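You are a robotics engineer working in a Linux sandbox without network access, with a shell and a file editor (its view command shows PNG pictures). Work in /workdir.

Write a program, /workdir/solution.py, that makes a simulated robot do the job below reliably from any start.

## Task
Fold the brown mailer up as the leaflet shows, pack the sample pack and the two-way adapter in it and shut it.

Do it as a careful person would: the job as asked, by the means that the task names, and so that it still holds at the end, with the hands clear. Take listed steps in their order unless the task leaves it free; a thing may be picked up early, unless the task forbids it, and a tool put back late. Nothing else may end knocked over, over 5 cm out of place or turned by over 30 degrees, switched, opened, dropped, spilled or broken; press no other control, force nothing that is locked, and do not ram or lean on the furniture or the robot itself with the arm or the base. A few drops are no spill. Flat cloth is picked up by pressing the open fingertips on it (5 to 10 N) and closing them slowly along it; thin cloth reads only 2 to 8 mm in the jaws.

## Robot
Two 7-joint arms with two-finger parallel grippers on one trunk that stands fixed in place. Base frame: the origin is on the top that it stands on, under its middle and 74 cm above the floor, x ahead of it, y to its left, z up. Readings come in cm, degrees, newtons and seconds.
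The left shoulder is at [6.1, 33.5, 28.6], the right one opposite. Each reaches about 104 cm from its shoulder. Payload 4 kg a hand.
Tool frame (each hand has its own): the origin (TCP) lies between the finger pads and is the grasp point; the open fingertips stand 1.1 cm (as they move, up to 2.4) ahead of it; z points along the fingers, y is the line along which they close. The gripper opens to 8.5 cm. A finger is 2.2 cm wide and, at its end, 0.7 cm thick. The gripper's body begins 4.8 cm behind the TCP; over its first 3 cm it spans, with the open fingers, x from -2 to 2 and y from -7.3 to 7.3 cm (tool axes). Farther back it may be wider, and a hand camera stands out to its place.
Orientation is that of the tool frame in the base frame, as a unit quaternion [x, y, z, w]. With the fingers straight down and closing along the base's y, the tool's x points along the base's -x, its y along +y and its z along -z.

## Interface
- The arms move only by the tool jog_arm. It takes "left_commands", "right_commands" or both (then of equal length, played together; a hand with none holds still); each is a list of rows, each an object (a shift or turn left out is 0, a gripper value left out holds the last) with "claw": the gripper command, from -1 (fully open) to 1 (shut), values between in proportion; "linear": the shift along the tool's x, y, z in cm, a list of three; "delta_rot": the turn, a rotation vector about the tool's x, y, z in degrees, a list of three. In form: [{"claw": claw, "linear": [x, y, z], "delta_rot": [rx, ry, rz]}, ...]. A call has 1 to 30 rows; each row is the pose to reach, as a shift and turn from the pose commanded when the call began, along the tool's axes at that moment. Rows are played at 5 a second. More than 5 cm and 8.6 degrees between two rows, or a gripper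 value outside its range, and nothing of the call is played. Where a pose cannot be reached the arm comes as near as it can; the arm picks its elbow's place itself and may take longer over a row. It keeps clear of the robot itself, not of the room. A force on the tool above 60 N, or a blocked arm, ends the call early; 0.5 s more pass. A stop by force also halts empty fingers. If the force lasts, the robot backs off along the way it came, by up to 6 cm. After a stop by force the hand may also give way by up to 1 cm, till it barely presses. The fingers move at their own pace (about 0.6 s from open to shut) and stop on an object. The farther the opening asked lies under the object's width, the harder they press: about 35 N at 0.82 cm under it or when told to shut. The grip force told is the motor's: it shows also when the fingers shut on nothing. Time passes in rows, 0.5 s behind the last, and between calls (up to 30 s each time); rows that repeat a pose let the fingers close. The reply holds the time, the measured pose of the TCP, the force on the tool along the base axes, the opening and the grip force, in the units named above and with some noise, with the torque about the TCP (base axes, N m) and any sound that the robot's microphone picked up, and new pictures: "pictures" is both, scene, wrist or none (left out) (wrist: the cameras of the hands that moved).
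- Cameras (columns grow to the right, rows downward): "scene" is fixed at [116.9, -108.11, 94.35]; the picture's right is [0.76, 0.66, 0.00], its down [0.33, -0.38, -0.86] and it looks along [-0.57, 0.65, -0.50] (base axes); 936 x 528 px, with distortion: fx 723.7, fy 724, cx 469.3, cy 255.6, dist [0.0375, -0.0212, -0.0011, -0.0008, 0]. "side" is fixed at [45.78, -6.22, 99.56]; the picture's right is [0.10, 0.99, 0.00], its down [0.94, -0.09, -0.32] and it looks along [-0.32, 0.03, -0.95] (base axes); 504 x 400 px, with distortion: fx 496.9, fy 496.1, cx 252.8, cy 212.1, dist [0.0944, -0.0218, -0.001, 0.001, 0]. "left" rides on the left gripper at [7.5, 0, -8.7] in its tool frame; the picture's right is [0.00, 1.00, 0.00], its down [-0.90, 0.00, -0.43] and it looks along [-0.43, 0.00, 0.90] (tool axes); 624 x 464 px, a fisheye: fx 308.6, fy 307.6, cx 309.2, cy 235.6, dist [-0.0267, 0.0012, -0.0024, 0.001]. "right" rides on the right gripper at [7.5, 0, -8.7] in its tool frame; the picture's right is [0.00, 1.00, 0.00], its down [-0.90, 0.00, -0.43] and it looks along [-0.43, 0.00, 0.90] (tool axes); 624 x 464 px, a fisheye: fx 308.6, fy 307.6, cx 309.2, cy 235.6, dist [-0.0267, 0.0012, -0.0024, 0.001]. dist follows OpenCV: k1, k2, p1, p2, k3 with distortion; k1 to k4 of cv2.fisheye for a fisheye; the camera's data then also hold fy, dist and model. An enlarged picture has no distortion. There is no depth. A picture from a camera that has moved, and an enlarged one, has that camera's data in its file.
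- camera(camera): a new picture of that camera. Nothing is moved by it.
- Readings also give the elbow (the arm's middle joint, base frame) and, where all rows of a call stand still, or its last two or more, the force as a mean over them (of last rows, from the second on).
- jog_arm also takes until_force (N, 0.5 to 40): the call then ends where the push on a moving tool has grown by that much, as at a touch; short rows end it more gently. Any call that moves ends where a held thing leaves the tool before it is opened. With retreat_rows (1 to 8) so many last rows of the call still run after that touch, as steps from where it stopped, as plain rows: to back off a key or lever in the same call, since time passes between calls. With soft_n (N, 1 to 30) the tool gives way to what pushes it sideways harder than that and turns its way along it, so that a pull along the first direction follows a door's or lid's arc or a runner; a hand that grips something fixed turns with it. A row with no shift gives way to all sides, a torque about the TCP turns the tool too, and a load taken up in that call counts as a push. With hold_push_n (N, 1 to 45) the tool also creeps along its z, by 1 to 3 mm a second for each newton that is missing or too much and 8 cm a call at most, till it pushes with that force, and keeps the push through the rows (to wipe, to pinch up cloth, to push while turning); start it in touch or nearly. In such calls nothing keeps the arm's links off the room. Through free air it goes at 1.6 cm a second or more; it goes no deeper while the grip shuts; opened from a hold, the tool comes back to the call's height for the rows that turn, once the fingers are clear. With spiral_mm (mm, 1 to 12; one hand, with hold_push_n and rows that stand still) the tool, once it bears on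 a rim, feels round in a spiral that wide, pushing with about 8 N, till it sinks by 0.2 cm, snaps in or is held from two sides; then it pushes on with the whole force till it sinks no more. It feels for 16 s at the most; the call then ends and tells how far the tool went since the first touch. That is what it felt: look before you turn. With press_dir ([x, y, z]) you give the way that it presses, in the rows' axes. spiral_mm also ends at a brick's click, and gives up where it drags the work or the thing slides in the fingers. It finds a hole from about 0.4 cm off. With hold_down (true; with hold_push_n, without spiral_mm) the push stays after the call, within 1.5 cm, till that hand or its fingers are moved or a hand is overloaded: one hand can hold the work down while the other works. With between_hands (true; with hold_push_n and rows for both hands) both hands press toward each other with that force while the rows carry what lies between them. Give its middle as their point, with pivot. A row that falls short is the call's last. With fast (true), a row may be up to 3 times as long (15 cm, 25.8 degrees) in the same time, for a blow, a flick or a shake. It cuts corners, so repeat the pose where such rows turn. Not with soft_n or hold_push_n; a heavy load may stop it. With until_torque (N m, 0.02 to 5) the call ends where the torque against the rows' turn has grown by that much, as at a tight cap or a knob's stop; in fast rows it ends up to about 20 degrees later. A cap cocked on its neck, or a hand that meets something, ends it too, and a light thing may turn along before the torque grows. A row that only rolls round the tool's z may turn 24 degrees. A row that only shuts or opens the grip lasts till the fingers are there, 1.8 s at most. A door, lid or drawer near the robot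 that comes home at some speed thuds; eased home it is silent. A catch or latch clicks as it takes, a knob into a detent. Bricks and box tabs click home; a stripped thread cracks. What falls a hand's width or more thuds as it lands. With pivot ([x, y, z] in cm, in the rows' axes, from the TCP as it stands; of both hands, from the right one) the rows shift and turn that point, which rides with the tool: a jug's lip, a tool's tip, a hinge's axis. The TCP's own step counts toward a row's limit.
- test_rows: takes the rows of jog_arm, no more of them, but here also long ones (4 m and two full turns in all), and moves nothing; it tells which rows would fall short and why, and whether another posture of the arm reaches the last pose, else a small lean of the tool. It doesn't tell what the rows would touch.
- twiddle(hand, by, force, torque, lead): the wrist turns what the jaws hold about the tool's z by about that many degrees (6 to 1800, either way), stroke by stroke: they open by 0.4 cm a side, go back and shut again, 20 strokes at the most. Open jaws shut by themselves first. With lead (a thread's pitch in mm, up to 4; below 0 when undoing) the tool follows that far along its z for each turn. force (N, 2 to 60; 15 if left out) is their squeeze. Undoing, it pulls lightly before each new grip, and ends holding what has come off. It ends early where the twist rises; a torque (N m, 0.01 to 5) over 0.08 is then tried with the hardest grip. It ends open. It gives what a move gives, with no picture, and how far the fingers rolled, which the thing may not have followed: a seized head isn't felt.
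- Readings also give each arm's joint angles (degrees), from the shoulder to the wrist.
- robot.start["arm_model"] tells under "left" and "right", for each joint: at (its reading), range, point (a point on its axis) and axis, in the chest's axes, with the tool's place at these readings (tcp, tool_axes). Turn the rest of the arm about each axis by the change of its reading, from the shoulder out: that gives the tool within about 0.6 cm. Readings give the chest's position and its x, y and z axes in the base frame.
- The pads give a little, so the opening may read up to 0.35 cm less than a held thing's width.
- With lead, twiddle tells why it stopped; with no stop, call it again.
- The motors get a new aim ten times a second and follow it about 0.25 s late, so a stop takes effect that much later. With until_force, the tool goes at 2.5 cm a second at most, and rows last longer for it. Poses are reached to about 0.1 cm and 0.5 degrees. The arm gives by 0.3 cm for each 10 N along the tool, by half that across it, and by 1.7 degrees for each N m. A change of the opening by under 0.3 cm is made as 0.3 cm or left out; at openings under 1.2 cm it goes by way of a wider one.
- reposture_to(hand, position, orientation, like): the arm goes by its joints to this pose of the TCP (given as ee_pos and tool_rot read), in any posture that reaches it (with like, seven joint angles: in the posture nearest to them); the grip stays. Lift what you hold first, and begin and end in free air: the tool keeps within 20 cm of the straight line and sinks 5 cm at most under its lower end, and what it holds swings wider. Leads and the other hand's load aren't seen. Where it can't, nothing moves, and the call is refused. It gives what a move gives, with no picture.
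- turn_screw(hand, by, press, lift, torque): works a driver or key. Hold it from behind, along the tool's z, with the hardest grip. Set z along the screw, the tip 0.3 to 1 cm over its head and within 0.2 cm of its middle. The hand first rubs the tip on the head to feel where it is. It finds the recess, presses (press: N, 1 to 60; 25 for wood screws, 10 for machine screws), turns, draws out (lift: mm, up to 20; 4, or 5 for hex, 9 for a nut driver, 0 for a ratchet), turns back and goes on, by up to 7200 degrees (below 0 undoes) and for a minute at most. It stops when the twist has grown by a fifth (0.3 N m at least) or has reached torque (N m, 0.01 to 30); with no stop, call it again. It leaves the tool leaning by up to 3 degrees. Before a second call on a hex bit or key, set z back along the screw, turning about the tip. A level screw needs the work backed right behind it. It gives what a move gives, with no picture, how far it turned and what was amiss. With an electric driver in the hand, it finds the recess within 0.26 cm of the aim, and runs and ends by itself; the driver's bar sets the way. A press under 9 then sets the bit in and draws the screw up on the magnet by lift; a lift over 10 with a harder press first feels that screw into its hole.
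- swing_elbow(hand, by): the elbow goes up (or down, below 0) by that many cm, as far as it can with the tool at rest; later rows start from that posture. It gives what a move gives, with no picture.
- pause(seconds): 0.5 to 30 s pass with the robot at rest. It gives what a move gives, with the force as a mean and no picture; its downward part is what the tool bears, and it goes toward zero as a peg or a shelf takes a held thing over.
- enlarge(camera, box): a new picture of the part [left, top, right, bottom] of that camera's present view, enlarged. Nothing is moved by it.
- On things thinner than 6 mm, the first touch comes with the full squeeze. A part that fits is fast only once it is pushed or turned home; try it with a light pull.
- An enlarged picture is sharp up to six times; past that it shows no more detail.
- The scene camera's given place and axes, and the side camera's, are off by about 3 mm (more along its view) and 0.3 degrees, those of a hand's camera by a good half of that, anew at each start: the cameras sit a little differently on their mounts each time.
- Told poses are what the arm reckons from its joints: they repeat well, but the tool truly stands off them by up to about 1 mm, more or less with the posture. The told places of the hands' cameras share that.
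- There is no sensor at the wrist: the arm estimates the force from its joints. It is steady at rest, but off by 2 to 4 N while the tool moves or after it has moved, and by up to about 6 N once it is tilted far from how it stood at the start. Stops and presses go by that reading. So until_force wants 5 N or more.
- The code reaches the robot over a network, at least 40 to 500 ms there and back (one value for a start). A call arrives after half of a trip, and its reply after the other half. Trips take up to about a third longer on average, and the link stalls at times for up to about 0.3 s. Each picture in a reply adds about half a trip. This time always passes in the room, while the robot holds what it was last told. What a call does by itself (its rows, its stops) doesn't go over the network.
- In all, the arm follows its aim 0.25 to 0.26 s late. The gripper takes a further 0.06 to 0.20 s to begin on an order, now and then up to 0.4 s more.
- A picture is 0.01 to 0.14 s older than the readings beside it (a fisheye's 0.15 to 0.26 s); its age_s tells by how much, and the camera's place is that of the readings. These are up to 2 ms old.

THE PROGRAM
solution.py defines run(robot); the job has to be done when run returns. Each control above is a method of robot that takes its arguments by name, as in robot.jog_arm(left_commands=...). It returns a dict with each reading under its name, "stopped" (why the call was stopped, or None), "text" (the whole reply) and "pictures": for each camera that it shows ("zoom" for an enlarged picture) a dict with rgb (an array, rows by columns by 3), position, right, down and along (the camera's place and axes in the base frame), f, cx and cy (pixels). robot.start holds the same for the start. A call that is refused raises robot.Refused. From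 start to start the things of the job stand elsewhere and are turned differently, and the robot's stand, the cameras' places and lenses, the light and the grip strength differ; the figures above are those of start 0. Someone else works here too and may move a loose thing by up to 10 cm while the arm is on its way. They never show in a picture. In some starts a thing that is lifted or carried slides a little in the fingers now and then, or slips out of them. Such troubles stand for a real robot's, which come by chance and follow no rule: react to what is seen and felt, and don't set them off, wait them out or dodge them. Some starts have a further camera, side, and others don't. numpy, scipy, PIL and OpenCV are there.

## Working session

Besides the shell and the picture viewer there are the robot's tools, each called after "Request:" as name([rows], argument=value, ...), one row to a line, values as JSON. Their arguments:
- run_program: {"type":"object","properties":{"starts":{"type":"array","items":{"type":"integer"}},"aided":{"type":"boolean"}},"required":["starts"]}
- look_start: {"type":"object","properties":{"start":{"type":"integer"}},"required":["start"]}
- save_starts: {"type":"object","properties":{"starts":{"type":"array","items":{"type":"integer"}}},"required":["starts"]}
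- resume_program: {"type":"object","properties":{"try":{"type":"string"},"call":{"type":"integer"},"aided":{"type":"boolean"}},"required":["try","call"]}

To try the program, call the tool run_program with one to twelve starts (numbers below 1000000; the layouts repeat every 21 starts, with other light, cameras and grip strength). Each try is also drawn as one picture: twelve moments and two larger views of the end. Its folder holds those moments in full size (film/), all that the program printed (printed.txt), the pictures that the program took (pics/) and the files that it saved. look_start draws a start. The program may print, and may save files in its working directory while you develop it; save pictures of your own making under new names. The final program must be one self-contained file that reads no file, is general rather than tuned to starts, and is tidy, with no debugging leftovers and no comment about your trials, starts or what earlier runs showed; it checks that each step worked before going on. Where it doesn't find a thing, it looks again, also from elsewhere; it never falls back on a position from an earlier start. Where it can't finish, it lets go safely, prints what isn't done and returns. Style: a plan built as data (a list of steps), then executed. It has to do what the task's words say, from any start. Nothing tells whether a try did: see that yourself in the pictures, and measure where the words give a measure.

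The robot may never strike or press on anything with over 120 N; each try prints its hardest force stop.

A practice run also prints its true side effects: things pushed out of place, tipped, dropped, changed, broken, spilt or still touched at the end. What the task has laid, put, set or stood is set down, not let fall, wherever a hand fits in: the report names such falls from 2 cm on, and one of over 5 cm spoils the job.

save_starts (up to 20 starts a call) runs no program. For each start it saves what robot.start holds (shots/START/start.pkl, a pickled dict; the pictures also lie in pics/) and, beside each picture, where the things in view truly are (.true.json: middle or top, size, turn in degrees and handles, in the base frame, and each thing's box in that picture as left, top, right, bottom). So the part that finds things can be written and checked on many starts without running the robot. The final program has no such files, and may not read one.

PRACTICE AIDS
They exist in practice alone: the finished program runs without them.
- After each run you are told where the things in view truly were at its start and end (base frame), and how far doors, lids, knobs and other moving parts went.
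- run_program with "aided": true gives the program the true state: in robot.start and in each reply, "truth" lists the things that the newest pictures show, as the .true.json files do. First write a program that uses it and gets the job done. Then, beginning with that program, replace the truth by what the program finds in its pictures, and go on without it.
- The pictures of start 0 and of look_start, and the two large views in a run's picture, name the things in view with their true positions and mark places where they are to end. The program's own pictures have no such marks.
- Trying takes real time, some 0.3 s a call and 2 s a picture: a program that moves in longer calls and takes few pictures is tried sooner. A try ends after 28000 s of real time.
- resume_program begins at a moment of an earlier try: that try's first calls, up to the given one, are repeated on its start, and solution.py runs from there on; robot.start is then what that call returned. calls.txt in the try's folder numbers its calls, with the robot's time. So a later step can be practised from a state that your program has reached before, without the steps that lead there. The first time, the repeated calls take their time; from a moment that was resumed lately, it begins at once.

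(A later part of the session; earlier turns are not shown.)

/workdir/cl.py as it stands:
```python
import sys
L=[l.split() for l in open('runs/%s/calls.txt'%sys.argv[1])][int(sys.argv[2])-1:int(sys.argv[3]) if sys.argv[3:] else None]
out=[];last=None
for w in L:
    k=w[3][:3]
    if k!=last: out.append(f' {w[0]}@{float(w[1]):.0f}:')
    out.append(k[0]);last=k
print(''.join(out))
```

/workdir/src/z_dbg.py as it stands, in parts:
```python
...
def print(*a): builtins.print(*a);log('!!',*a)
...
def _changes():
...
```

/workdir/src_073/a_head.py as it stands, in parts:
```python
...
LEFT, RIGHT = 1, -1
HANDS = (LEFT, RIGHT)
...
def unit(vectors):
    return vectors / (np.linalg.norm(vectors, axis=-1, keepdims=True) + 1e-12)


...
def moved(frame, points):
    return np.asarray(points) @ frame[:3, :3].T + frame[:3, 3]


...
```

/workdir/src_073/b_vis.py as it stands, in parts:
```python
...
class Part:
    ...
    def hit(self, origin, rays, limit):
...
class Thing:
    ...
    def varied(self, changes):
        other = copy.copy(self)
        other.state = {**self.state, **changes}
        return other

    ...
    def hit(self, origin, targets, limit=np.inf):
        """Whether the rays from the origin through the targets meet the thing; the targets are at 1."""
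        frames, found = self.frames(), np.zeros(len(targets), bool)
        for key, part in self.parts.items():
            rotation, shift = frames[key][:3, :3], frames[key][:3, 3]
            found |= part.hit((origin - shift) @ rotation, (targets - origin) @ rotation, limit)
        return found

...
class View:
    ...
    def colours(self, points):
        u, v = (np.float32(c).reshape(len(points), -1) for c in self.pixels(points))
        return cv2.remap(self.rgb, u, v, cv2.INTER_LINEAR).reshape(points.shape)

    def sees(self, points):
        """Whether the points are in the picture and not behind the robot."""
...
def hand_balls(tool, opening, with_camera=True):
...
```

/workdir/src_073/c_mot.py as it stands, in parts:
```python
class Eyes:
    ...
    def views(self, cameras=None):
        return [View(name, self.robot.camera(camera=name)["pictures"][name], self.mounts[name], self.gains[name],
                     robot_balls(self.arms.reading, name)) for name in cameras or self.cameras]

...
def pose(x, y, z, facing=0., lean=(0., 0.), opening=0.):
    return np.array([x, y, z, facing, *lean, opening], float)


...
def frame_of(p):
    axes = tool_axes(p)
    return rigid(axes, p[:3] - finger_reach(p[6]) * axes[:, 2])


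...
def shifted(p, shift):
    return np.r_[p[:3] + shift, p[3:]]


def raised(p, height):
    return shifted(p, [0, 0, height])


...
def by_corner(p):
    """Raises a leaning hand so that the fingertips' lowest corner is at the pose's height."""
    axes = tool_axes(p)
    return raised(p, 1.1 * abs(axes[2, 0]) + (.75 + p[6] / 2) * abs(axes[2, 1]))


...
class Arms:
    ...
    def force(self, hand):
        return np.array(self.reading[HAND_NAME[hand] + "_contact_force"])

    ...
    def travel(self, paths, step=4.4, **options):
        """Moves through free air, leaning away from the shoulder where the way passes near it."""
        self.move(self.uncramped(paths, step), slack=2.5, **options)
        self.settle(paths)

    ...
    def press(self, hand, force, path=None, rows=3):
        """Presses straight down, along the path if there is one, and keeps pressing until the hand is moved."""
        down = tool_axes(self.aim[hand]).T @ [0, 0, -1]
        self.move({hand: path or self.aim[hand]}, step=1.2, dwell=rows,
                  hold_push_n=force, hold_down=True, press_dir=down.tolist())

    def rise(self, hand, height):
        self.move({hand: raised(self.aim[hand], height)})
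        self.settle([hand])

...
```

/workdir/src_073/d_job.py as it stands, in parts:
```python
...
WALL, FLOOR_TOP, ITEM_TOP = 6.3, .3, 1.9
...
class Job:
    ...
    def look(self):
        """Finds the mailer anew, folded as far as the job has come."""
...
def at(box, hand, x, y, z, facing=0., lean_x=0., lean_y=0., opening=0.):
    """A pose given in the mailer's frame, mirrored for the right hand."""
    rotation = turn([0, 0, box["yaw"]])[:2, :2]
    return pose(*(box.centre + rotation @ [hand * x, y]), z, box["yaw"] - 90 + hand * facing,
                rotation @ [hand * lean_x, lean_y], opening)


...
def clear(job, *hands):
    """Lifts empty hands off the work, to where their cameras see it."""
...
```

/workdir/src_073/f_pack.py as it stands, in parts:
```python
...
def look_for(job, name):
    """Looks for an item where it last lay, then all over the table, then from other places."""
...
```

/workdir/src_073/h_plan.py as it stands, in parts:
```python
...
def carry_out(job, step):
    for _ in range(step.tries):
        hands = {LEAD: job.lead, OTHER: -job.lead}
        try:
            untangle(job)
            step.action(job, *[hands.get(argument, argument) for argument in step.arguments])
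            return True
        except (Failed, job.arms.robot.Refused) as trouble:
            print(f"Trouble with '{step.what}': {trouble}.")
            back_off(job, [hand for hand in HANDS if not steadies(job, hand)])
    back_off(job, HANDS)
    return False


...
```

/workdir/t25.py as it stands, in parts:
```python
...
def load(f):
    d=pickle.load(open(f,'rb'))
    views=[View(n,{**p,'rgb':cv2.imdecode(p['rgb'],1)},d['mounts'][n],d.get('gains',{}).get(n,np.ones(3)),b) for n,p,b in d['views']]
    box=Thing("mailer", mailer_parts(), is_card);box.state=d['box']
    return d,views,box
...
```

Request:
resume_program(try="073_start3005", call=439, aided=true)

```text
start 3005: the program ran to its end; ended at 493 s after 15 calls; force stops 0; side effects: mailer right side is still touched; picture: runs/075_start3005/film.png
truly, at the start (base frame, cm): brown mailer middle [24.1, 10.7, 0.2], turned 93.0 degrees; sample pack middle [25.6, -25.3, 1.0], turned 106.0 degrees; brown mailer inside top [23.7, 10.6, 0.3], turned 93.0 degrees; two-way adapter middle [27.2, 41.7, 1.0], turned 15.0 degrees; brown mailer left front ear middle [33.7, -0.4, 0.2], turned to -0.0 degrees (shut 90.0, open 0.0); brown mailer left outer wall middle [24.9, -1.8, 0.2], turned to -0.0 degrees (shut 90.0, open 0.0); brown mailer front wall middle [33.1, 11.2, 0.2], turned to 0.0 degrees (shut 90.0, open 0.0); brown mailer left wall top middle [25.1, -5.3, 0.2], turned to 0.0 degrees (shut 90.0, open 0.0); brown mailer left inner wall middle [25.3, -8.7, 0.2], turned to 0.0 degrees (shut 90.0, open 0.0); brown mailer left back ear middle [15.9, -1.5, 0.2], turned to 0.0 degrees (shut 90.0, open 0.0); brown mailer right front ear middle [32.3, 22.8, 0.2], turned to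 -0.0 degrees (shut 90.0, open 0.0); brown mailer back wall middle [15.1, 10.1, 0.2], turned to -0.0 degrees (shut 90.0, open 0.0); brown mailer right outer wall middle [23.4, 23.1, 0.2], turned to -0.0 degrees (shut 90.0, open 0.0); brown mailer right inner wall middle [22.9, 30.0, 0.2], turned to 0.0 degrees (shut 90.0, open 0.0); brown mailer right wall top middle [23.2, 26.6, 0.2], turned to 0.0 degrees (shut 90.0, open 0.0); brown mailer left lid wing middle [6.8, -0.9, 0.2], turned to 0.0 degrees (shut 90.0, open 0.0)
truly, at the end (base frame, cm): brown mailer middle [29.9, -0.1, 0.2], turned 90.0 degrees; sample pack middle [30.0, -3.2, 1.3], turned -177.0 degrees; brown mailer inside top [29.5, -0.1, 0.3], turned 90.0 degrees; two-way adapter middle [30.1, 15.4, 1.0], turned 5.0 degrees; brown mailer right outer wall middle [29.9, 9.2, 3.3], turned to 89.6 degrees (shut 90.0, open 0.0); brown mailer right inner wall middle [29.9, 8.5, 3.3], turned to 85.8 degrees (shut 90.0, open 0.0); brown mailer right wall top middle [29.9, 8.9, 6.4], turned to 93.6 degrees (shut 90.0, open 0.0); brown mailer right back ear middle [26.6, 8.9, 3.2], turned to 89.5 degrees (shut 90.0, open 0.0); brown mailer right front ear middle [33.2, 8.9, 3.2], turned to 89.5 degrees (shut 90.0, open 0.0); brown mailer right lid wing middle [23.8, 10.4, 12.3], turned to 0.0 degrees (shut 90.0, open 0.0); brown mailer left lid wing middle [23.9, -10.7, 12.3], turned to 0.1 degrees (shut 90.0, open 0.0); brown mailer left wall top middle [29.9, -9.2, 6.4], turned to 92.6 degrees (shut 90.0, open 0.0); brown mailer back wall middle [24.0, -0.1, 3.3], turned to 89.3 degrees (shut 90.0, open 0.0); brown mailer front wall middle [35.8, -0.1, 3.3], turned to 89.3 degrees (shut 90.0, open 0.0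); brown mailer left outer wall middle [29.9, -9.5, 3.3], turned to 89.6 degrees (shut 90.0, open 0.0); brown mailer left front ear middle [33.2, -9.1, 3.2], turned to 89.5 degrees (shut 90.0, open 0.0)
truly, parts that move: brown mailer left front ear turns from 90 (shut) to 0 (open) degrees: -0 at the start, -52.2 to 148.6 on the way, 89.5 at the end; brown mailer left outer wall turns from 90 (shut) to 0 (open) degrees: -0 at the start, -0 to 90.4 on the way, 89.6 at the end; brown mailer front wall turns from 90 (shut) to 0 (open) degrees: 0 at the start, 0 to 153.2 on the way, 89.3 at the end; brown mailer left wall top turns from 90 (shut) to 0 (open) degrees: 0 at the start, 0 to 98.2 on the way, 92.6 at the end; brown mailer left inner wall turns from 90 (shut) to 0 (open) degrees: 0 at the start, 0 to 110 on the way, 86.7 at the end; brown mailer left back ear turns from 90 (shut) to 0 (open) degrees: 0 at the start, 0 to 147.2 on the way, 89.5 at the end; brown mailer right front ear turns from 90 (shut) to 0 (open) degrees: -0 at the start, -52.2 to 147.8 on the way, 89.5 at the end; brown mailer back wall turns from 90 (shut) to 0 (open) degrees: -0 at the start, -0 to 89.3 on the way, 89.3 at the end
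```

```bash
cd /workdir && cut -c1-330 runs/075_start3005/log.txt; ls runs/075_start3005/film
```

```text
== 0 experiment 074.3005:21:439:073
L 1 #442 angle<_angle s0.91 err -0.03,-0.04,0.1 feL-4 beL-6 feR-4 beR-4 TR-3 IR+3 TL-4 IL+4
A lid 0.7 true None
I 2 adapter None true ([30.1, 15.4, 1.0], 5.0)
I 3 adapter 29.5,15.7,4 s0.56 true ([30.1, 15.4, 1.0], 5.0)
G adapter (1, 4, 12, [30.0, 3.0, 10.0, 0.0]) 1s
. #448 t488 follow<pick feL=90 beL=90 OL=90 TL=94 IL=86 feR=90 beR=90 OR=90 TR=93 IR=87 b@[29.9,-0.1,0.2] 90/0 s@[30.0,-3.2,1.3] -177/0 t@[30.1,15.4,1.0] 5/0
I 4 adapter 29.2,15.3,5 s0.80 true ([30.1, 15.4, 1.0], 5.0)
. #451 t490 pick<pack fw=89 bw=89
I 5 adapter 29.1,15.3,5 s0.78 true ([30.1, 15.4, 1.0], 5.0)
* #454 t493 pick<pack  stopped in row 7 (left hand): the force on the tool changed by as much as was asked; the commanded pose now lies on the row's line, as far along as the tool got
M False {1: [29.1, 15.3, 0.6, 4.7, 12.0, 1.0, 6.4]} {1: ([29.2, 15.3, 2.1, 4.7, 11.7, 1.5, 6.4], [-0.0, 2.0, 3.0], [-0.32, -0.04, 0.03])} [  0.3  21.2   7.1  38.7   9.4  89.5 127.5]
FAILED a finger has landed on the adapter
END 
00_0s.png
01_30s.png
02_64s.png
03_89s.png
04_117s.png
05_149s.png
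06_201s.png
07_249s.png
08_310s.png
09_382s.png
10_483s.png
11_493s.png
```

```bash
cd /workdir && for d in runs/05[5-9]_* runs/06*_* runs/07*_*; do [ -f $d/printed.txt ] && grep -H "Trouble" $d/printed.txt | sed 's/runs\///; s/\/printed.txt//; s/Trouble with//' | cut -c1-130; done | grep -v "^06[4567]\|^07[0125]"; ls -d runs/05[5-9]_* runs/06*_* runs/07*_* | wc -l
```

```text
056_start219: 'pack the sample pack': the sample pack could not be packed from where it lay.
056_start219: 'pack the sample pack': the sample pack has moved.
056_start219: 'pack the sample pack': something is in the way.
056_start219: 'pack the sample pack': the sample pack is not in sight.
056_start219: 'pack the adapter': the adapter could not be packed from where it lay.
056_start219: 'pack the adapter': the adapter could not be packed from where it lay.
056_start219: 'pack the adapter': the adapter could not be packed from where it lay.
056_start219: 'pack the adapter': the adapter could not be packed from where it lay.
056_start219: 'pack the adapter': the adapter could not be packed from where it lay.
056_start219: 'pack the adapter': the adapter could not be packed from where it lay.
056_start224: 'fold the first back ear in': the back ear does not stand.
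056_start224: 'roll the first side wall in': the side wall has sprung open.
056_start224: 'roll the first side wall in': the side wall has sprung open.
056_start224: 'roll the first side wall in': the side wall has sprung open.
056_start224: 'roll the first side wall in': the side flap is not between the fingers.
056_start226: 'pack the sample pack': the sample pack could not be packed from where it lay.
056_start227: 'roll the first side wall in': the side wall has sprung open.
056_start227: 'roll the first side wall in': the side wall has sprung open.
056_start227: 'roll the first side wall in': the side wall has sprung open.
056_start227: 'roll the first side wall in': the side wall has sprung open.
057_start211: 'pack the adapter': the adapter has moved.
057_start227: 'lay the adapter within reach': the adapter has moved.
057_start227: 'roll the second side wall in': stopped in row 4 (left hand): the force on the tool passed its limit at 69 N (the re
057_start227: 'roll the second side wall in': the tabs are not in their slots.
057_start227: 'roll the second side wall in': the tabs are not in their slots.
057_start227: 'roll the second side wall in': the tabs are not in their slots.
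057_start228: 'roll the first side wall in': the side flap is not between the fingers.
057_start228: 'roll the first side wall in': the side wall has sprung open.
057_start228: 'roll the first side wall in': the side flap is not between the fingers.
057_start228: 'roll the first side wall in': the mailer does not look as it should.
058_start228: 'pack the sample pack': the sample pack has moved.
058_start327: 'pack the adapter': the adapter has moved.
063_start1029: 'pack the sample pack': stopped in row 7 (right hand): the held thing left the tool; the commanded pose is now the 
063_start1074: 'pack the sample pack': there is no way round the mailer.
063_start1074: 'fold the lid's wings in': an arm fell short.
063_start1087: 'lay the sample pack within reach': stopped in row 6 (right hand): the held thing left the tool; the commanded pose
063_start1087: 'pack the sample pack': stopped in row 5 (right hand): the held thing left the tool; the commanded pose is now the 
068_start2004: 'fold the first back ear in': the back ear does not stand.
068_start2007: 'pack the adapter': the adapter is not in the box.
068_start2007: 'pack the adapter': the adapter is not in sight.
068_start2007: 'pack the adapter': the adapter is not in sight.
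068_start2007: 'pack the adapter': the adapter is not in sight.
068_start2007: 'pack the adapter': the adapter is not in sight.
068_start2007: 'pack the adapter': the adapter is not in sight.
068_start2012: 'lay the adapter within reach': the adapter has moved.
069_start2007: 'roll the first side wall in': the side flap is not between the fingers.
069_start2007: 'roll the first side wall in': stopped in row 5 (left hand): the arm was blocked (forearm on something outside); th
069_start2007: 'roll the first side wall in': stopped in row 2 (left hand): the arm was blocked; the commanded pose is now the mea
069_start2007: 'roll the first side wall in': stopped in row 3 (left hand): the arm was blocked (forearm on something outside); th
069_start2031: 'fold the second back ear in': the back ear does not stand.
073_start3001: 'roll the second side wall in': the tabs are not in their slots.
073_start3001: 'roll the second side wall in': the tabs are not in their slots.
073_start3001: 'roll the second side wall in': the tabs are not in their slots.
073_start3001: 'roll the second side wall in': the tabs are not in their slots.
073_start3003: 'pack the adapter': the adapter has moved.
073_start3004: 'shut the lid': the tuck flap is outside.
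073_start3005: 'pack the adapter': a finger has landed on the adapter.
073_start3005: 'pack the adapter': stopped in row 7 (left hand): the held thing left the tool; the commanded pose is now the measu
073_start3005: 'pack the adapter': stopped in row 14 (left hand): the held thing left the tool; the commanded pose is now the meas
073_start3005: 'pack the adapter': a finger has landed on the adapter.
073_start3005: 'pack the adapter': a finger has landed on the adapter.
073_start3005: 'pack the adapter': a finger has landed on the adapter.
073_start3009: 'roll the first side wall in': the tabs are not in their slots.
073_start3009: 'roll the first side wall in': the tabs are not in their slots.
073_start3009: 'roll the first side wall in': the tabs are not in their slots.
073_start3009: 'roll the first side wall in': the tabs are not in their slots.
073_start3014: 'shut the lid': the tuck flap is outside.
074_start3014: 'pack the adapter': the adapter has moved.
80
```

```bash
cd /workdir && python3 cl.py 073_start3004 440; python3 cl.py 073_start3014 420; ls runs/073_start3004/pics/*.png | tail -52 | xargs -n1 basename | tr '\n' ' '; echo; ls runs/073_start3014/pics/*.png | tail -52 | xargs -n1 basename | tr '\n' ' '
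```

```text
 440@503:ss 442@506:jjjjjjjjj 451@527:ccc 454@529:jjjjjjj 461@545:cccccc 467@549:jj 469@550:ccc 472@555:jjjjjjj 479@572:p 480@574:jj 482@576:ccccccccc 491@581:jjjjjjjjjjj 502@600:ccc 505@603:j 506@603:ccc 509@605:jj 511@606:ccc 514@609:jj 516@610:ccc 519@615:jjjjjjjjjjj 530@634:ccc 533@637:j 534@637:ccc
 420@496:cc 422@498:ss 424@501:jjjjjjjjj 433@524:ccc 436@526:jjjjjjj 443@541:cccccc 449@546:jj 451@547:ccc 454@552:jjjjjjj 461@569:p 462@572:jj 464@574:ccccccccc 473@578:jjjjjjjjjjj 484@597:ccc 487@600:j 488@600:ccc 491@602:jj 493@603:ccc 496@606:jj 498@608:ccc 501@612:jjjjjjjjjjj 512@630:ccc 515@633:j 516@633:ccc
439_scene.png 441_left.png 442_scene.png 447_left.png 448_right.png 449_scene.png 450_left.png 451_right.png 452_scene.png 460_left.png 463_left.png 464_right.png 465_scene.png 477_left.png 478_right.png 479_scene.png 487_left.png 488_right.png 489_scene.png 490_left.png 491_right.png 492_scene.png 495_left.png 496_right.png 497_scene.png 508_left.png 509_right.png 510_scene.png 511_left.png 512_right.png 513_scene.png 514_left.png 515_right.png 516_scene.png 528_left.png 529_right.png 530_scene.png 532_left.png 533_right.png 534_scene.png 537_left.png 538_right.png 539_scene.png 542_left.png 543_right.png 544_scene.png 556_left.png 557_right.png 558_scene.png 560_left.png 561_right.png 562_scene.png 
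420_scene.png 422_left.png 423_scene.png 428_left.png 429_right.png 430_scene.png 431_left.png 432_right.png 433_scene.png 441_left.png 444_left.png 445_right.png 446_scene.png 459_left.png 460_right.png 461_scene.png 469_left.png 470_right.png 471_scene.png 472_left.png 473_right.png 474_scene.png 477_left.png 478_right.png 479_scene.png 490_left.png 491_right.png 492_scene.png 493_left.png 494_right.png 495_scene.png 496_left.png 497_right.png 498_scene.png 510_left.png 511_right.png 512_scene.png 514_left.png 515_right.png 516_scene.png 519_left.png 520_right.png 521_scene.png 524_left.png 525_right.png 526_scene.png 538_left.png 539_right.png 540_scene.png 542_left.png 543_right.png 544_scene.png 
```

```bash
cd /workdir && python3 - <<'E'
from PIL import Image
rows=[]
for d,ns in (('073_start3004',['532_left','533_right','534_scene']),('073_start3014',['514_left','515_right','516_scene']),('073_start3004',['560_left','561_right','562_scene'])):
    ims=[Image.open(f'runs/{d}/pics/{n}.png').convert('RGB') for n in ns]
    ims[2]=ims[2].crop((270,130,570,350)).resize((624,464))
    r=Image.new('RGB',(624*3,464))
    for i,m in enumerate(ims): r.paste(m,(624*i,0))
    rows.append(r)
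o=Image.new('RGB',(624*3,464*3))
for i,r in enumerate(rows): o.paste(r,(0,464*i))
o.resize((1404,1044)).save('v_tuck.png')
E
```

```text
(no output)
```

View /workdir/v_tuck.png

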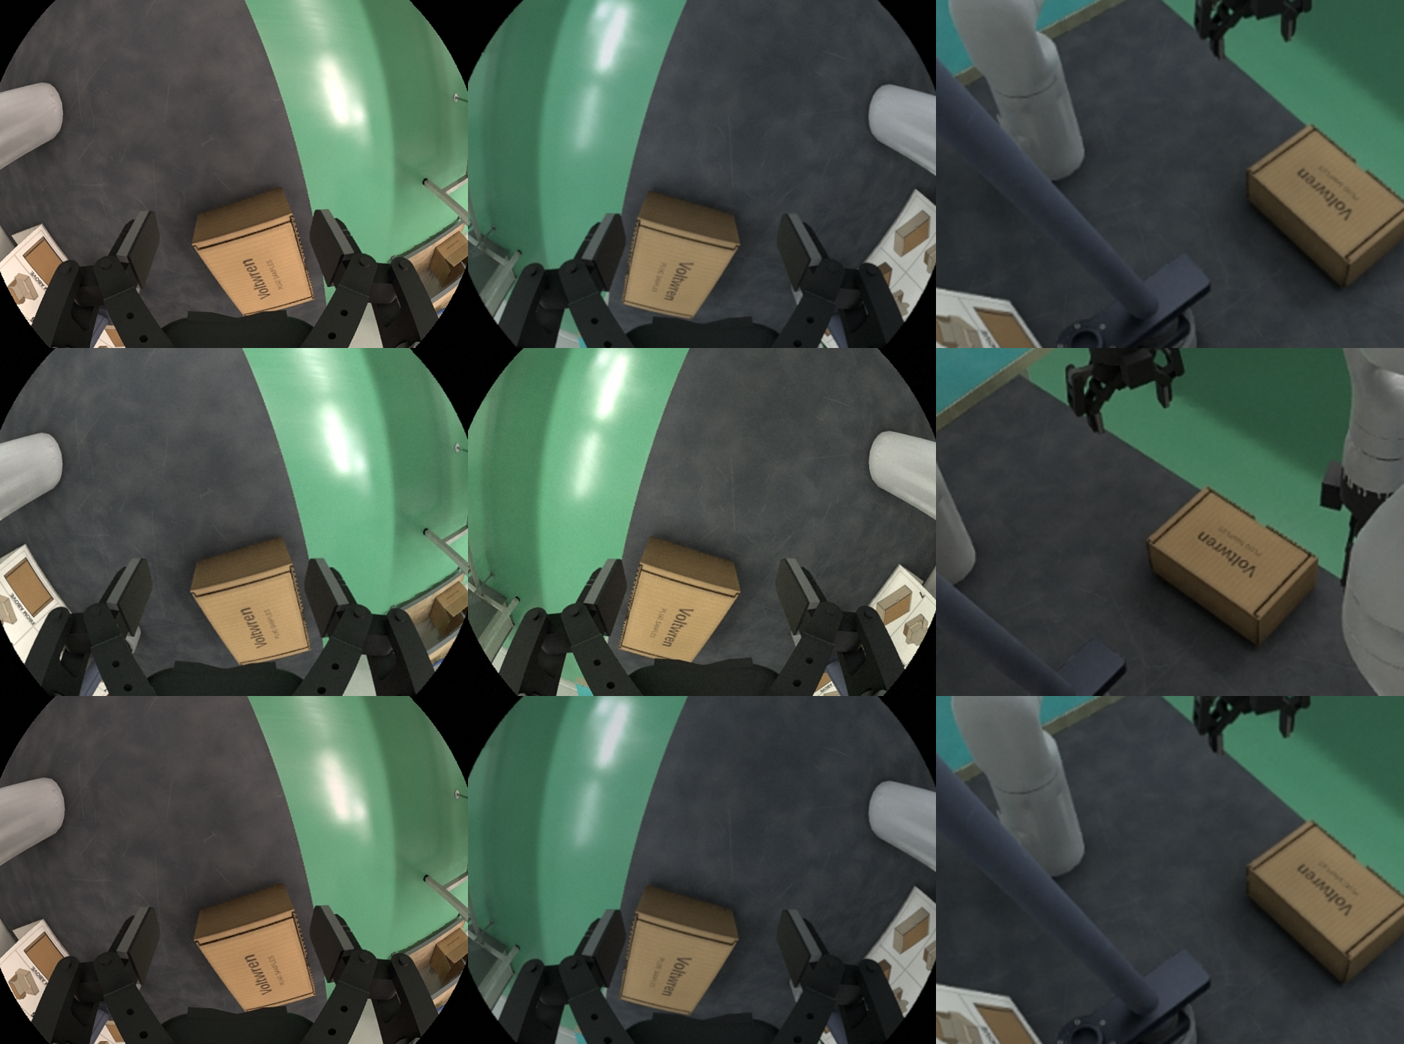

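```bash
cd /workdir && cat t25.py | head -40; cat t18.py | head -30
```

```text
import sys,glob,pickle,numpy as np,re
exec(''.join(open(f).read() for f in sorted(glob.glob('/workdir/src/[a-y]_*.py'))))
def load(f):
    d=pickle.load(open(f,'rb'))
    views=[View(n,{**p,'rgb':cv2.imdecode(p['rgb'],1)},d['mounts'][n],d.get('gains',{}).get(n,np.ones(3)),b) for n,p,b in d['views']]
    box=Thing("mailer", mailer_parts(), is_card);box.state=d['box']
    return d,views,box
def inbox(runs):
    for r in runs:
        for log in sorted(glob.glob('/workdir/runs/%03d_*/log.txt'%r)):
            for l in open(log):
                m=re.match(r'I (\d+) (adapter|sample pack) .*true \(\[(.*), (.*), 1\.3\], (.*)\)',l)
                if m: yield log[14:-8],m[2],log[:-7]+'look%03d.pkl'%int(m[1]),[float(m[k]) for k in (3,4,5)]
def mk(name):
    return {"sample pack": Thing("sample pack", {"body": Part(rectangle(-4.5, 4.5, -2.5, 2.5), ITEM_TOP)}, is_blue),
            "adapter": Thing("adapter", {"body": Part(rectangle(-2.7, 2.7, -2, 2), ITEM_TOP)}, is_white)}[name]
if __name__=='__main__':
  for run,name,f,t in inbox([54,55,56,57,58,63]):
    d,views,box=load(f)
    if len(views)!=1 or name!='adapter': continue
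    v=views[0];it=mk(name).varied(d['items'][name])
    c=v.colours(it.points('face'));a=[np.median(x) for x in tints(c)]
    fl=box.points('face',['floor']);fl=fl[v.past(box).past(it).past(mk('sample pack').varied(d['items']['sample pack'])).sees(fl+[0,0,.2])];b=[np.median(x) for x in tints(v.colours(fl))]
    print(run,v.name,'item %.0f %.3f %.3f'%tuple(a),'floor %.0f %.3f %.3f'%tuple(b),'credit %.2f'%max(credit(s,[v.past(box)]) for s in looks_of(it)))
import sys,glob,pickle,numpy as np,types
exec(''.join(open(f).read() for f in sorted(glob.glob('/workdir/src/[a-y]_*.py'))))
def mkjob(spec):
    r,st=spec.split(':');n=r.split('.');d=glob.glob('/workdir/runs/%03d_start%s'%(int(n[0]),n[1]))[0]
    s=pickle.load(open(d+'/state%02d.pkl'%int(st),'rb'))
    job=Job.__new__(Job);job.box=Thing("mailer", mailer_parts(), is_card);job.box.state=s['box']
    job.items={"sample pack": Thing("sample pack", {"body": Part(rectangle(-4.5, 4.5, -2.5, 2.5), ITEM_TOP)}, is_blue),
            "adapter": Thing("adapter", {"body": Part(rectangle(-2.7, 2.7, -2, 2), ITEM_TOP)}, is_white)}
    for k,v in s['items'].items(): job.items[k].state=v
    for k in('edge','table_end','backdrop','lead','found','folds','holds'): setattr(job,k,s[k])
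    return job
if __name__=='__main__':
    for spec in sys.argv[1:]:
        job=mkjob(spec)
        print(spec,'E',job.edge,{k:v.centre.round(1) for k,v in job.items.items()})
        for names in (job.found,set()):
            for e in (0,.7,-.7):
                job.edge+=e;print('  ',len(names),'%.1f'%job.edge,np.round(work_route(job,names),1).tolist());job.edge-=e
```

```bash
cd /workdir && cat > t30.py <<'E'
from t25 import *
def scores(thing,views,choices,keys):
    options = [thing.varied(choice) for choice in choices]
    points = np.concatenate([option.points("face", keys) for option in options])
    out=[]
    for view in views:
        seen = points[view.sees(points)]
        match = 2 * thing.colour(view.colours(seen)) - 1
        hits=[o.hit(view.origin,seen) for o in options]
        out.append(' '.join('%+.0f/%d'%(match@(h&~hits[0])-match@(~h&hits[0]),(h^hits[0]).sum()) for h in hits[1:]))
    return out
for log in sorted(glob.glob('/workdir/runs/06[3-9]_*/log.txt')+glob.glob('/workdir/runs/07*/log.txt')):
    L=open(log).read().split('\n');idx=[i for i,l in enumerate(L) if l.startswith('A tk')]
    if not idx or not any(l.startswith('== 24') for l in L[:idx[-1]]): continue
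    n=int(L[idx[-1]-1].split()[1]);d,views,box=load(log[:-7]+'look%03d.pkl'%n)
    print(log[14:-8],'lid %.0f tuck %.0f'%(box['lid'],box['tuck']),L[idx[-1]],scores(box,views,[{'tuck':a} for a in (90,60,30)],['tuck']))
E
python3 t30.py
```

```text
063_start1019 lid 90 tuck 90 A tk 90.0 true 88.7 ['+0/0 +0/0', '+0/0 +0/0', '-48/52 -62/68']
063_start1029 lid 90 tuck 90 A tk 90.0 true 88.0 ['+0/0 +0/0', '+0/0 +0/0', '-24/24 -39/39']
063_start1030 lid 90 tuck 90 A tk 90.0 true 88.1 ['+0/0 +0/0', '+0/2 +0/2', '-21/23 -23/25']
063_start1031 lid 90 tuck 90 A tk 90.0 true 88.8 ['+0/0 +0/0', '+0/0 +0/0', '-11/37 -27/51']
063_start1034 lid 90 tuck 90 A tk 90.0 true 88.9 ['+0/0 +0/0', '-1/2 -1/2', '-11/39 -26/52']Traceback (most recent call last):
  File "/workdir/t30.py", line 16, in <module>
    print(log[14:-8],'lid %.0f tuck %.0f'%(box['lid'],box['tuck']),L[idx[-1]],scores(box,views,[{'tuck':a} for a in (90,60,30)],['tuck']))
                                                                              ~~~~~~^^^^^^^^^^^^^^^^^^^^^^^^^^^^^^^^^^^^^^^^^^^^^^^^^^^^^
  File "/workdir/t30.py", line 8, in scores
    match = 2 * thing.colour(view.colours(seen)) - 1
                             ~~~~~~~~~~~~^^^^^^
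  File "<string>", line 297, in colours
  File "<string>", line 297, in <genexpr>
ValueError: cannot reshape array of size 0 into shape (0,newaxis)
```

```bash
cd /workdir && sed -i 's/^        match = 2/        if not len(seen): out.append("-");continue\n        match = 2/' t30.py && python3 t30.py
```

```text
063_start1019 lid 90 tuck 90 A tk 90.0 true 88.7 ['+0/0 +0/0', '+0/0 +0/0', '-48/52 -62/68']
063_start1029 lid 90 tuck 90 A tk 90.0 true 88.0 ['+0/0 +0/0', '+0/0 +0/0', '-24/24 -39/39']
063_start1030 lid 90 tuck 90 A tk 90.0 true 88.1 ['+0/0 +0/0', '+0/2 +0/2', '-21/23 -23/25']
063_start1031 lid 90 tuck 90 A tk 90.0 true 88.8 ['+0/0 +0/0', '+0/0 +0/0', '-11/37 -27/51']
063_start1034 lid 90 tuck 90 A tk 90.0 true 88.9 ['+0/0 +0/0', '-1/2 -1/2', '-11/39 -26/52']
063_start1036 lid 90 tuck 90 A tk 90.0 true 88.0 ['+0/0 +0/0', '+0/0 +0/0', '-']
063_start1038 lid 90 tuck 90 A tk 90.0 true 88.0 ['+1/2 +1/2', '+0/6 +0/6', '-49/51 -62/66']
063_start1048 lid 90 tuck 90 A tk 90.0 true 88.7 ['+0/0 +0/0', '+0/0 +0/0', '-26/26 -40/40']
063_start1063 lid 90 tuck 90 A tk 90.0 true 88.0 ['+0/0 +0/0', '+0/0 +0/0', '-51/51 -63/65']
063_start1064 lid 90 tuck 90 A tk 90.0 true 88.3 ['+2/3 +2/3', '+1/1 +1/1', '-29/29 -54/54']
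063_start1087 lid 90 tuck 90 A tk 90.0 true 88.3 ['-0/1 -0/1', '+0/0 +0/0', '-51/51 -78/80']
064_start1074 lid 90 tuck 90 A tk 90.0 true 89.2 ['+0/1 +0/1', '-3/3 -3/3', '-51/51 -66/66']
065_start1019 lid 90 tuck 90 A tk 90.0 true 89.2 ['+0/0 +0/0', '-1/1 -1/1', '-37/63 -52/78']
066_start1034 lid 90 tuck 90 A tk 90.0 true 88.5 ['+0/1 +0/1', '-1/1 -1/1', '-11/39 -26/52']
067_start1019 lid 90 tuck 90 A tk 90.0 true 88.3 ['+0/0 +0/0', '-2/2 -2/2', '-47/52 -58/68']
069_start2004 lid 90 tuck 90 A tk 90.0 true 88.0 ['+1/1 +1/1', '-1/1 -1/1', '-41/51 -53/65']
069_start2025 lid 90 tuck 90 A tk 90.0 true 88.5 ['+0/0 +0/0', '+1/1 +1/1', '-39/65 -53/79']
069_start2028 lid 90 tuck 90 A tk 90.0 true 88.6 ['-37/37 -43/43', '-25/33 -39/46', '+0/0 -39/68']
069_start2031 lid 90 tuck 90 A tk 90.0 true 88.0 ['-32/46 -30/42', '-41/41 -38/38', '-25/25 -31/39']
069_start2034 lid 90 tuck 90 A tk 90.0 true 88.3 ['-20/25 -33/38', '-30/36 -36/42', '-5/39 -13/52']
069_start2036 lid 90 tuck 90 A tk 90.0 true 88.6 ['+0/0 +0/0', '+0/0 +0/0', '-16/39 -30/52']
069_start2049 lid 90 tuck 90 A tk 90.0 true 88.9 ['-37/37 -43/43', '-36/36 -42/42', '+1/2 -51/51']
070_start2007 lid 90 tuck 90 A tk 90.0 true 88.2 ['-28/28 -32/32', '-34/34 -40/40', '+0/0 -52/54']
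074_start3001 lid 90 tuck 90 A tk 90.0 true 89.0 ['+1/1 +1/1', '+0/0 +0/0', '-24/24 -39/39']
074_start3004 lid 90 tuck 90 A tk 90.0 true 88.4 ['+1/1 +1/1', '+0/2 +0/2', '+0/0 -54/54']
074_start3005 lid 90 tuck 90 A tk 90.0 true 88.3 ['+0/0 +0/0', '+0/0 +0/0', '-13/34 -17/38']
074_start3009 lid 90 tuck 90 A tk 90.0 true 88.5 ['-30/30 -27/27', '-29/41 -27/37', '-25/26 -26/40']
074_start3014 lid 90 tuck 90 A tk 90.0 true 88.9 ['+1/1 +1/1', '+0/2 +0/2', '+0/0 -54/54']
```

```bash
cd /workdir && cat > t31.py <<'E'
from t25 import *
log='/workdir/runs/074_start3004/log.txt'
L=open(log).read().split('\n');idx=[i for i,l in enumerate(L) if l.startswith('A tk')]
n=int(L[idx[-1]-1].split()[1]);d,views,box=load(log[:-7]+'look%03d.pkl'%n)
v0=views[0]
def view_at(p,others):
    T=frame_of(p);v=copy.copy(v0);R=T[:3,:3]
    v.origin=moved(T,(7.5,0,-8.7));v.axes=np.array([[0,1,0],[-.9,0,-.43],[-.43,0,.9]])@R.T;v.axes=unit(v.axes)
    v.balls=np.concatenate([hand_balls(T,p[6],False)]+[hand_balls(frame_of(o),o[6]) for o in others]);return v
for x,y,z,f,op in [(18,-2,17,70,8.5),(15,7,18,85,0),(15,7,18,85,8.5),(17,-7,17,80,8.5),(17,-7,17,90,8.5),(15,-7,18,85,8.5),(15,-9,18,85,8.5),(15,-5,18,85,8.5),(15,-7,15,85,8.5),(18,-7,17,70,8.5),(18,-10,17,70,8.5),(15,-7,18,85,0),(12,-7,18,85,8.5)]:
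    ps={h:at(box,h,x,y,z,f,opening=op) for h in HANDS};out=[]
    for h in HANDS:
        v=view_at(ps[h],[ps[-h]])
        options=[box.varied({'tuck':a}) for a in (90,75,60,30)]
        pts=np.concatenate([o.points('face',['tuck']) for o in options]);seen=pts[v.sees(pts)]
        hits=[o.hit(v.origin,seen) for o in options];out.append([int((k^hits[0]).sum()) for k in hits[1:]])
        rim=box.points('rim');out.append('%.2f'%v.sees(rim).mean())
    print((x,y,z,f,op),out)
E
python3 t31.py
```

```text
(18, -2, 17, 70, 8.5) [[1, 1, 1], '0.46', [1, 1, 1], '0.46']
(15, 7, 18, 85, 0) [[0, 0, 48], '0.48', [0, 0, 48], '0.48']
(15, 7, 18, 85, 8.5) [[0, 0, 10], '0.46', [0, 0, 10], '0.46']
(17, -7, 17, 80, 8.5) [[40, 67, 78], '0.38', [40, 67, 78], '0.38']
(17, -7, 17, 90, 8.5) [[56, 90, 102], '0.33', [56, 90, 102], '0.33']
(15, -7, 18, 85, 8.5) [[48, 87, 106], '0.49', [48, 87, 106], '0.49']
(15, -9, 18, 85, 8.5) [[50, 90, 111], '0.45', [50, 90, 111], '0.45']
(15, -5, 18, 85, 8.5) [[72, 116, 132], '0.54', [72, 116, 132], '0.54']
(15, -7, 15, 85, 8.5) [[42, 70, 82], '0.34', [42, 70, 82], '0.34']
(18, -7, 17, 70, 8.5) [[34, 58, 68], '0.44', [34, 58, 68], '0.44']
(18, -10, 17, 70, 8.5) [[26, 43, 46], '0.36', [26, 43, 46], '0.36']
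(15, -7, 18, 85, 0) [[0, 0, 0], '0.37', [0, 0, 0], '0.37']
(12, -7, 18, 85, 8.5) [[50, 91, 117], '0.70', [50, 91, 117], '0.70']
```

```bash
cd /workdir && cat > x9.py <<'E'
def experiment(job,key):
    arms=job.arms;job.look();item=look_for(job,'adapter');hand=LEFT
    def drag(way,dist,force,opening,lean):
        item=job.items['adapter']
        p=by_corner(pose(*item.centre,ITEM_TOP+.4,20,lean*np.array(way),opening))
        arms.travel({hand:[raised(arms.aim[hand],max(12-arms.aim[hand][2],0)),raised(p,9),p]})
        arms.press(hand,force);log('pressed',arms.aim[hand].round(2),arms.force(hand),_changes())
        arms.press(hand,force,[shifted(arms.aim[hand],np.r_[dist*np.array(way),0])]);log('dragged',arms.aim[hand].round(2),arms.force(hand),_changes())
        arms.rise(hand,4);clear(job,hand);look_for(job,'adapter')
    drag((0,1),12,8,0,25)
    drag((0,1),8,15,0,5)
    drag((0,-1),8,8,0,0)
    drag((-1,0),5,8,2,0)
E
python3 xb.py x9.py 074.3005:21:439:073
```

```text
resume 073_start3005 call 439 t 482.6
```

Request:
resume_program(try="073_start3005", call=439, aided=true)

```text
start 3005: the program ran to its end; ended at 529 s after 38 calls; force stops 0; side effects: none; picture: runs/076_start3005/film.png
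truly, at the start (base frame, cm): brown mailer middle [24.1, 10.7, 0.2], turned 93.0 degrees; sample pack middle [25.6, -25.3, 1.0], turned 106.0 degrees; brown mailer inside top [23.7, 10.6, 0.3], turned 93.0 degrees; two-way adapter middle [27.2, 41.7, 1.0], turned 15.0 degrees; brown mailer left front ear middle [33.7, -0.4, 0.2], turned to -0.0 degrees (shut 90.0, open 0.0); brown mailer left outer wall middle [24.9, -1.8, 0.2], turned to -0.0 degrees (shut 90.0, open 0.0); brown mailer front wall middle [33.1, 11.2, 0.2], turned to 0.0 degrees (shut 90.0, open 0.0); brown mailer left wall top middle [25.1, -5.3, 0.2], turned to 0.0 degrees (shut 90.0, open 0.0); brown mailer left inner wall middle [25.3, -8.7, 0.2], turned to 0.0 degrees (shut 90.0, open 0.0); brown mailer left back ear middle [15.9, -1.5, 0.2], turned to 0.0 degrees (shut 90.0, open 0.0); brown mailer right front ear middle [32.3, 22.8, 0.2], turned to -0.0 degrees (shut 90.0, open 0.0); brown mailer back wall middle [15.1, 10.1, 0.2], turned to -0.0 degrees (shut 90.0, open 0.0); brown mailer right outer wall middle [23.4, 23.1, 0.2], turned to -0.0 degrees (shut 90.0, open 0.0); brown mailer right inner wall middle [22.9, 30.0, 0.2], turned to 0.0 degrees (shut 90.0, open 0.0); brown mailer right wall top middle [23.2, 26.6, 0.2], turned to 0.0 degrees (shut 90.0, open 0.0); brown mailer left lid wing middle [6.8, -0.9, 0.2], turned to 0.0 degrees (shut 90.0, open 0.0)
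truly, at the end (base frame, cm): brown mailer middle [29.8, -4.5, 0.2], turned 90.0 degrees; sample pack middle [29.9, -7.5, 1.3], turned -176.0 degrees; brown mailer inside top [29.4, -4.5, 0.3], turned 90.0 degrees; two-way adapter middle [28.5, 15.5, 1.0], turned 5.0 degrees; brown mailer left lid wing middle [23.8, -15.1, 12.3], turned to 0.1 degrees (shut 90.0, open 0.0); brown mailer left wall top middle [29.9, -13.5, 6.4], turned to 92.6 degrees (shut 90.0, open 0.0); brown mailer left outer wall middle [29.9, -13.9, 3.3], turned to 89.6 degrees (shut 90.0, open 0.0); brown mailer right lid wing middle [23.7, 6.0, 12.3], turned to -0.8 degrees (shut 90.0, open 0.0); brown mailer left front ear middle [33.2, -13.5, 3.2], turned to 89.5 degrees (shut 90.0, open 0.0); brown mailer left inner wall middle [29.9, -13.2, 3.3], turned to 86.7 degrees (shut 90.0, open 0.0); brown mailer tuck flap middle [23.7, -4.6, 20.7], turned to -0.0 degrees (shut 90.0, open 0.0); brown mailer lid middle [23.8, -4.6, 12.2], turned to 0.1 degrees (shut 90.0, open 0.0); brown mailer right wall top middle [29.8, 4.5, 6.4], turned to 93.7 degrees (shut 90.0, open 0.0); brown mailer right outer wall middle [29.7, 4.8, 3.3], turned to 89.6 degrees (shut 90.0, open 0.0); brown mailer right front ear middle [33.1, 4.5, 3.2], turned to 89.5 degrees (shut 90.0, open 0.0); brown mailer right inner wall middle [29.8, 4.1, 3.3], turned to 85.6 degrees (shut 90.0, open 0.0)
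truly, parts that move: brown mailer left front ear turns from 90 (shut) to 0 (open) degrees: -0 at the start, -0 to 89.5 on the way, 89.5 at the end; brown mailer left outer wall turns from 90 (shut) to 0 (open) degrees: -0 at the start, -0 to 89.6 on the way, 89.6 at the end; brown mailer front wall turns from 90 (shut) to 0 (open) degrees: 0 at the start, 0 to 89.3 on the way, 89.3 at the end; brown mailer left wall top turns from 90 (shut) to 0 (open) degrees: 0 at the start, 0 to 92.6 on the way, 92.6 at the end; brown mailer left inner wall turns from 90 (shut) to 0 (open) degrees: 0 at the start, 0 to 86.7 on the way, 86.7 at the end; brown mailer left back ear turns from 90 (shut) to 0 (open) degrees: 0 at the start, 0 to 89.5 on the way, 89.5 at the end; brown mailer right front ear turns from 90 (shut) to 0 (open) degrees: -0 at the start, -0 to 90.1 on the way, 89.5 at the end; brown mailer back wall turns from 90 (shut) to 0 (open) degrees: -0 at the start, -0 to 89.3 on the way, 89.3 at the end
```

```bash
cd /workdir && cut -c1-230 runs/076_start3005/log.txt
```

```text
== 0 experiment 074.3005:21:439:073
L 1 #442 experiment<run s0.89 err -0.03,-0.02,0.1 feL-4 beL-5 feR-4 beR-4 TR-3 IR+3 TL-4 IL+4
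I 2 adapter None true ([30.1, 15.4, 1.0], 5.0)
I 3 adapter 29.4,15.5,5 s0.75 true ([30.1, 15.4, 1.0], 5.0)
. #446 t488 drag<experiment bw=89 feL=90 beL=90 OL=90 TL=94 IL=86 feR=90 beR=90 OR=90 TR=93 IR=87 b@[29.9,-0.1,0.2] 90/0 s@[30.0,-3.2,1.3] -177/0 t@[30.1,15.4,1.0] 5/0
pressed [29.42 15.58  2.2  20.23  1.82 23.3   0.  ] [ 1.1 -0.1  8.5] 
dragged [29.43 27.63  0.33 20.23  1.69 23.39  0.  ] [ 0.8 -1.8  9.7] 
I 4 adapter 29.4,15.6,5 s0.77 true ([30.1, 15.5, 1.0], 5.0)
. #454 t500 drag<experiment fw=89
pressed [29.36 15.59  1.9  20.53 -0.09  4.99  0.  ] [-1.7  0.3 14.8] 
dragged [ 2.941e+01  2.365e+01  2.000e-02  2.041e+01 -1.800e-01  4.860e+00
  0.000e+00] [-1.5 -0.3 16.3] 
I 5 adapter 29.4,15.6,4 s0.77 true ([30.0, 15.5, 1.0], 5.0)
pressed [29.32 15.61  1.87 19.92  0.09  0.13  0.  ] [ 0.2  0.3 10. ] 
. #464 t515 press<_press b@[29.8,-4.5,0.2] 90/0 s@[30.0,-7.6,1.3] -177/0
dragged [29.36  7.69  1.96 20.04  0.11  0.72  0.  ] [0.9 4.2 8.1] 
I 6 adapter 29.5,15.6,5 s0.80 true ([30.1, 15.5, 1.0], 5.0)
pressed [ 2.947e+01  1.554e+01  1.860e+00  2.004e+01  2.000e-02 -1.100e-01
  2.000e+00] [-0.5  0.  10.1] 
. #472 t525 press<_press t@[28.5,15.5,1.0] 5/0
dragged [24.57 15.51  1.87 20.04 -0.34 -0.06  2.  ] [ 2.  -0.3  7.3] 
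I 7 adapter 27.8,15.4,6 s0.86 true ([28.5, 15.5, 1.0], 5.0)
END 
```

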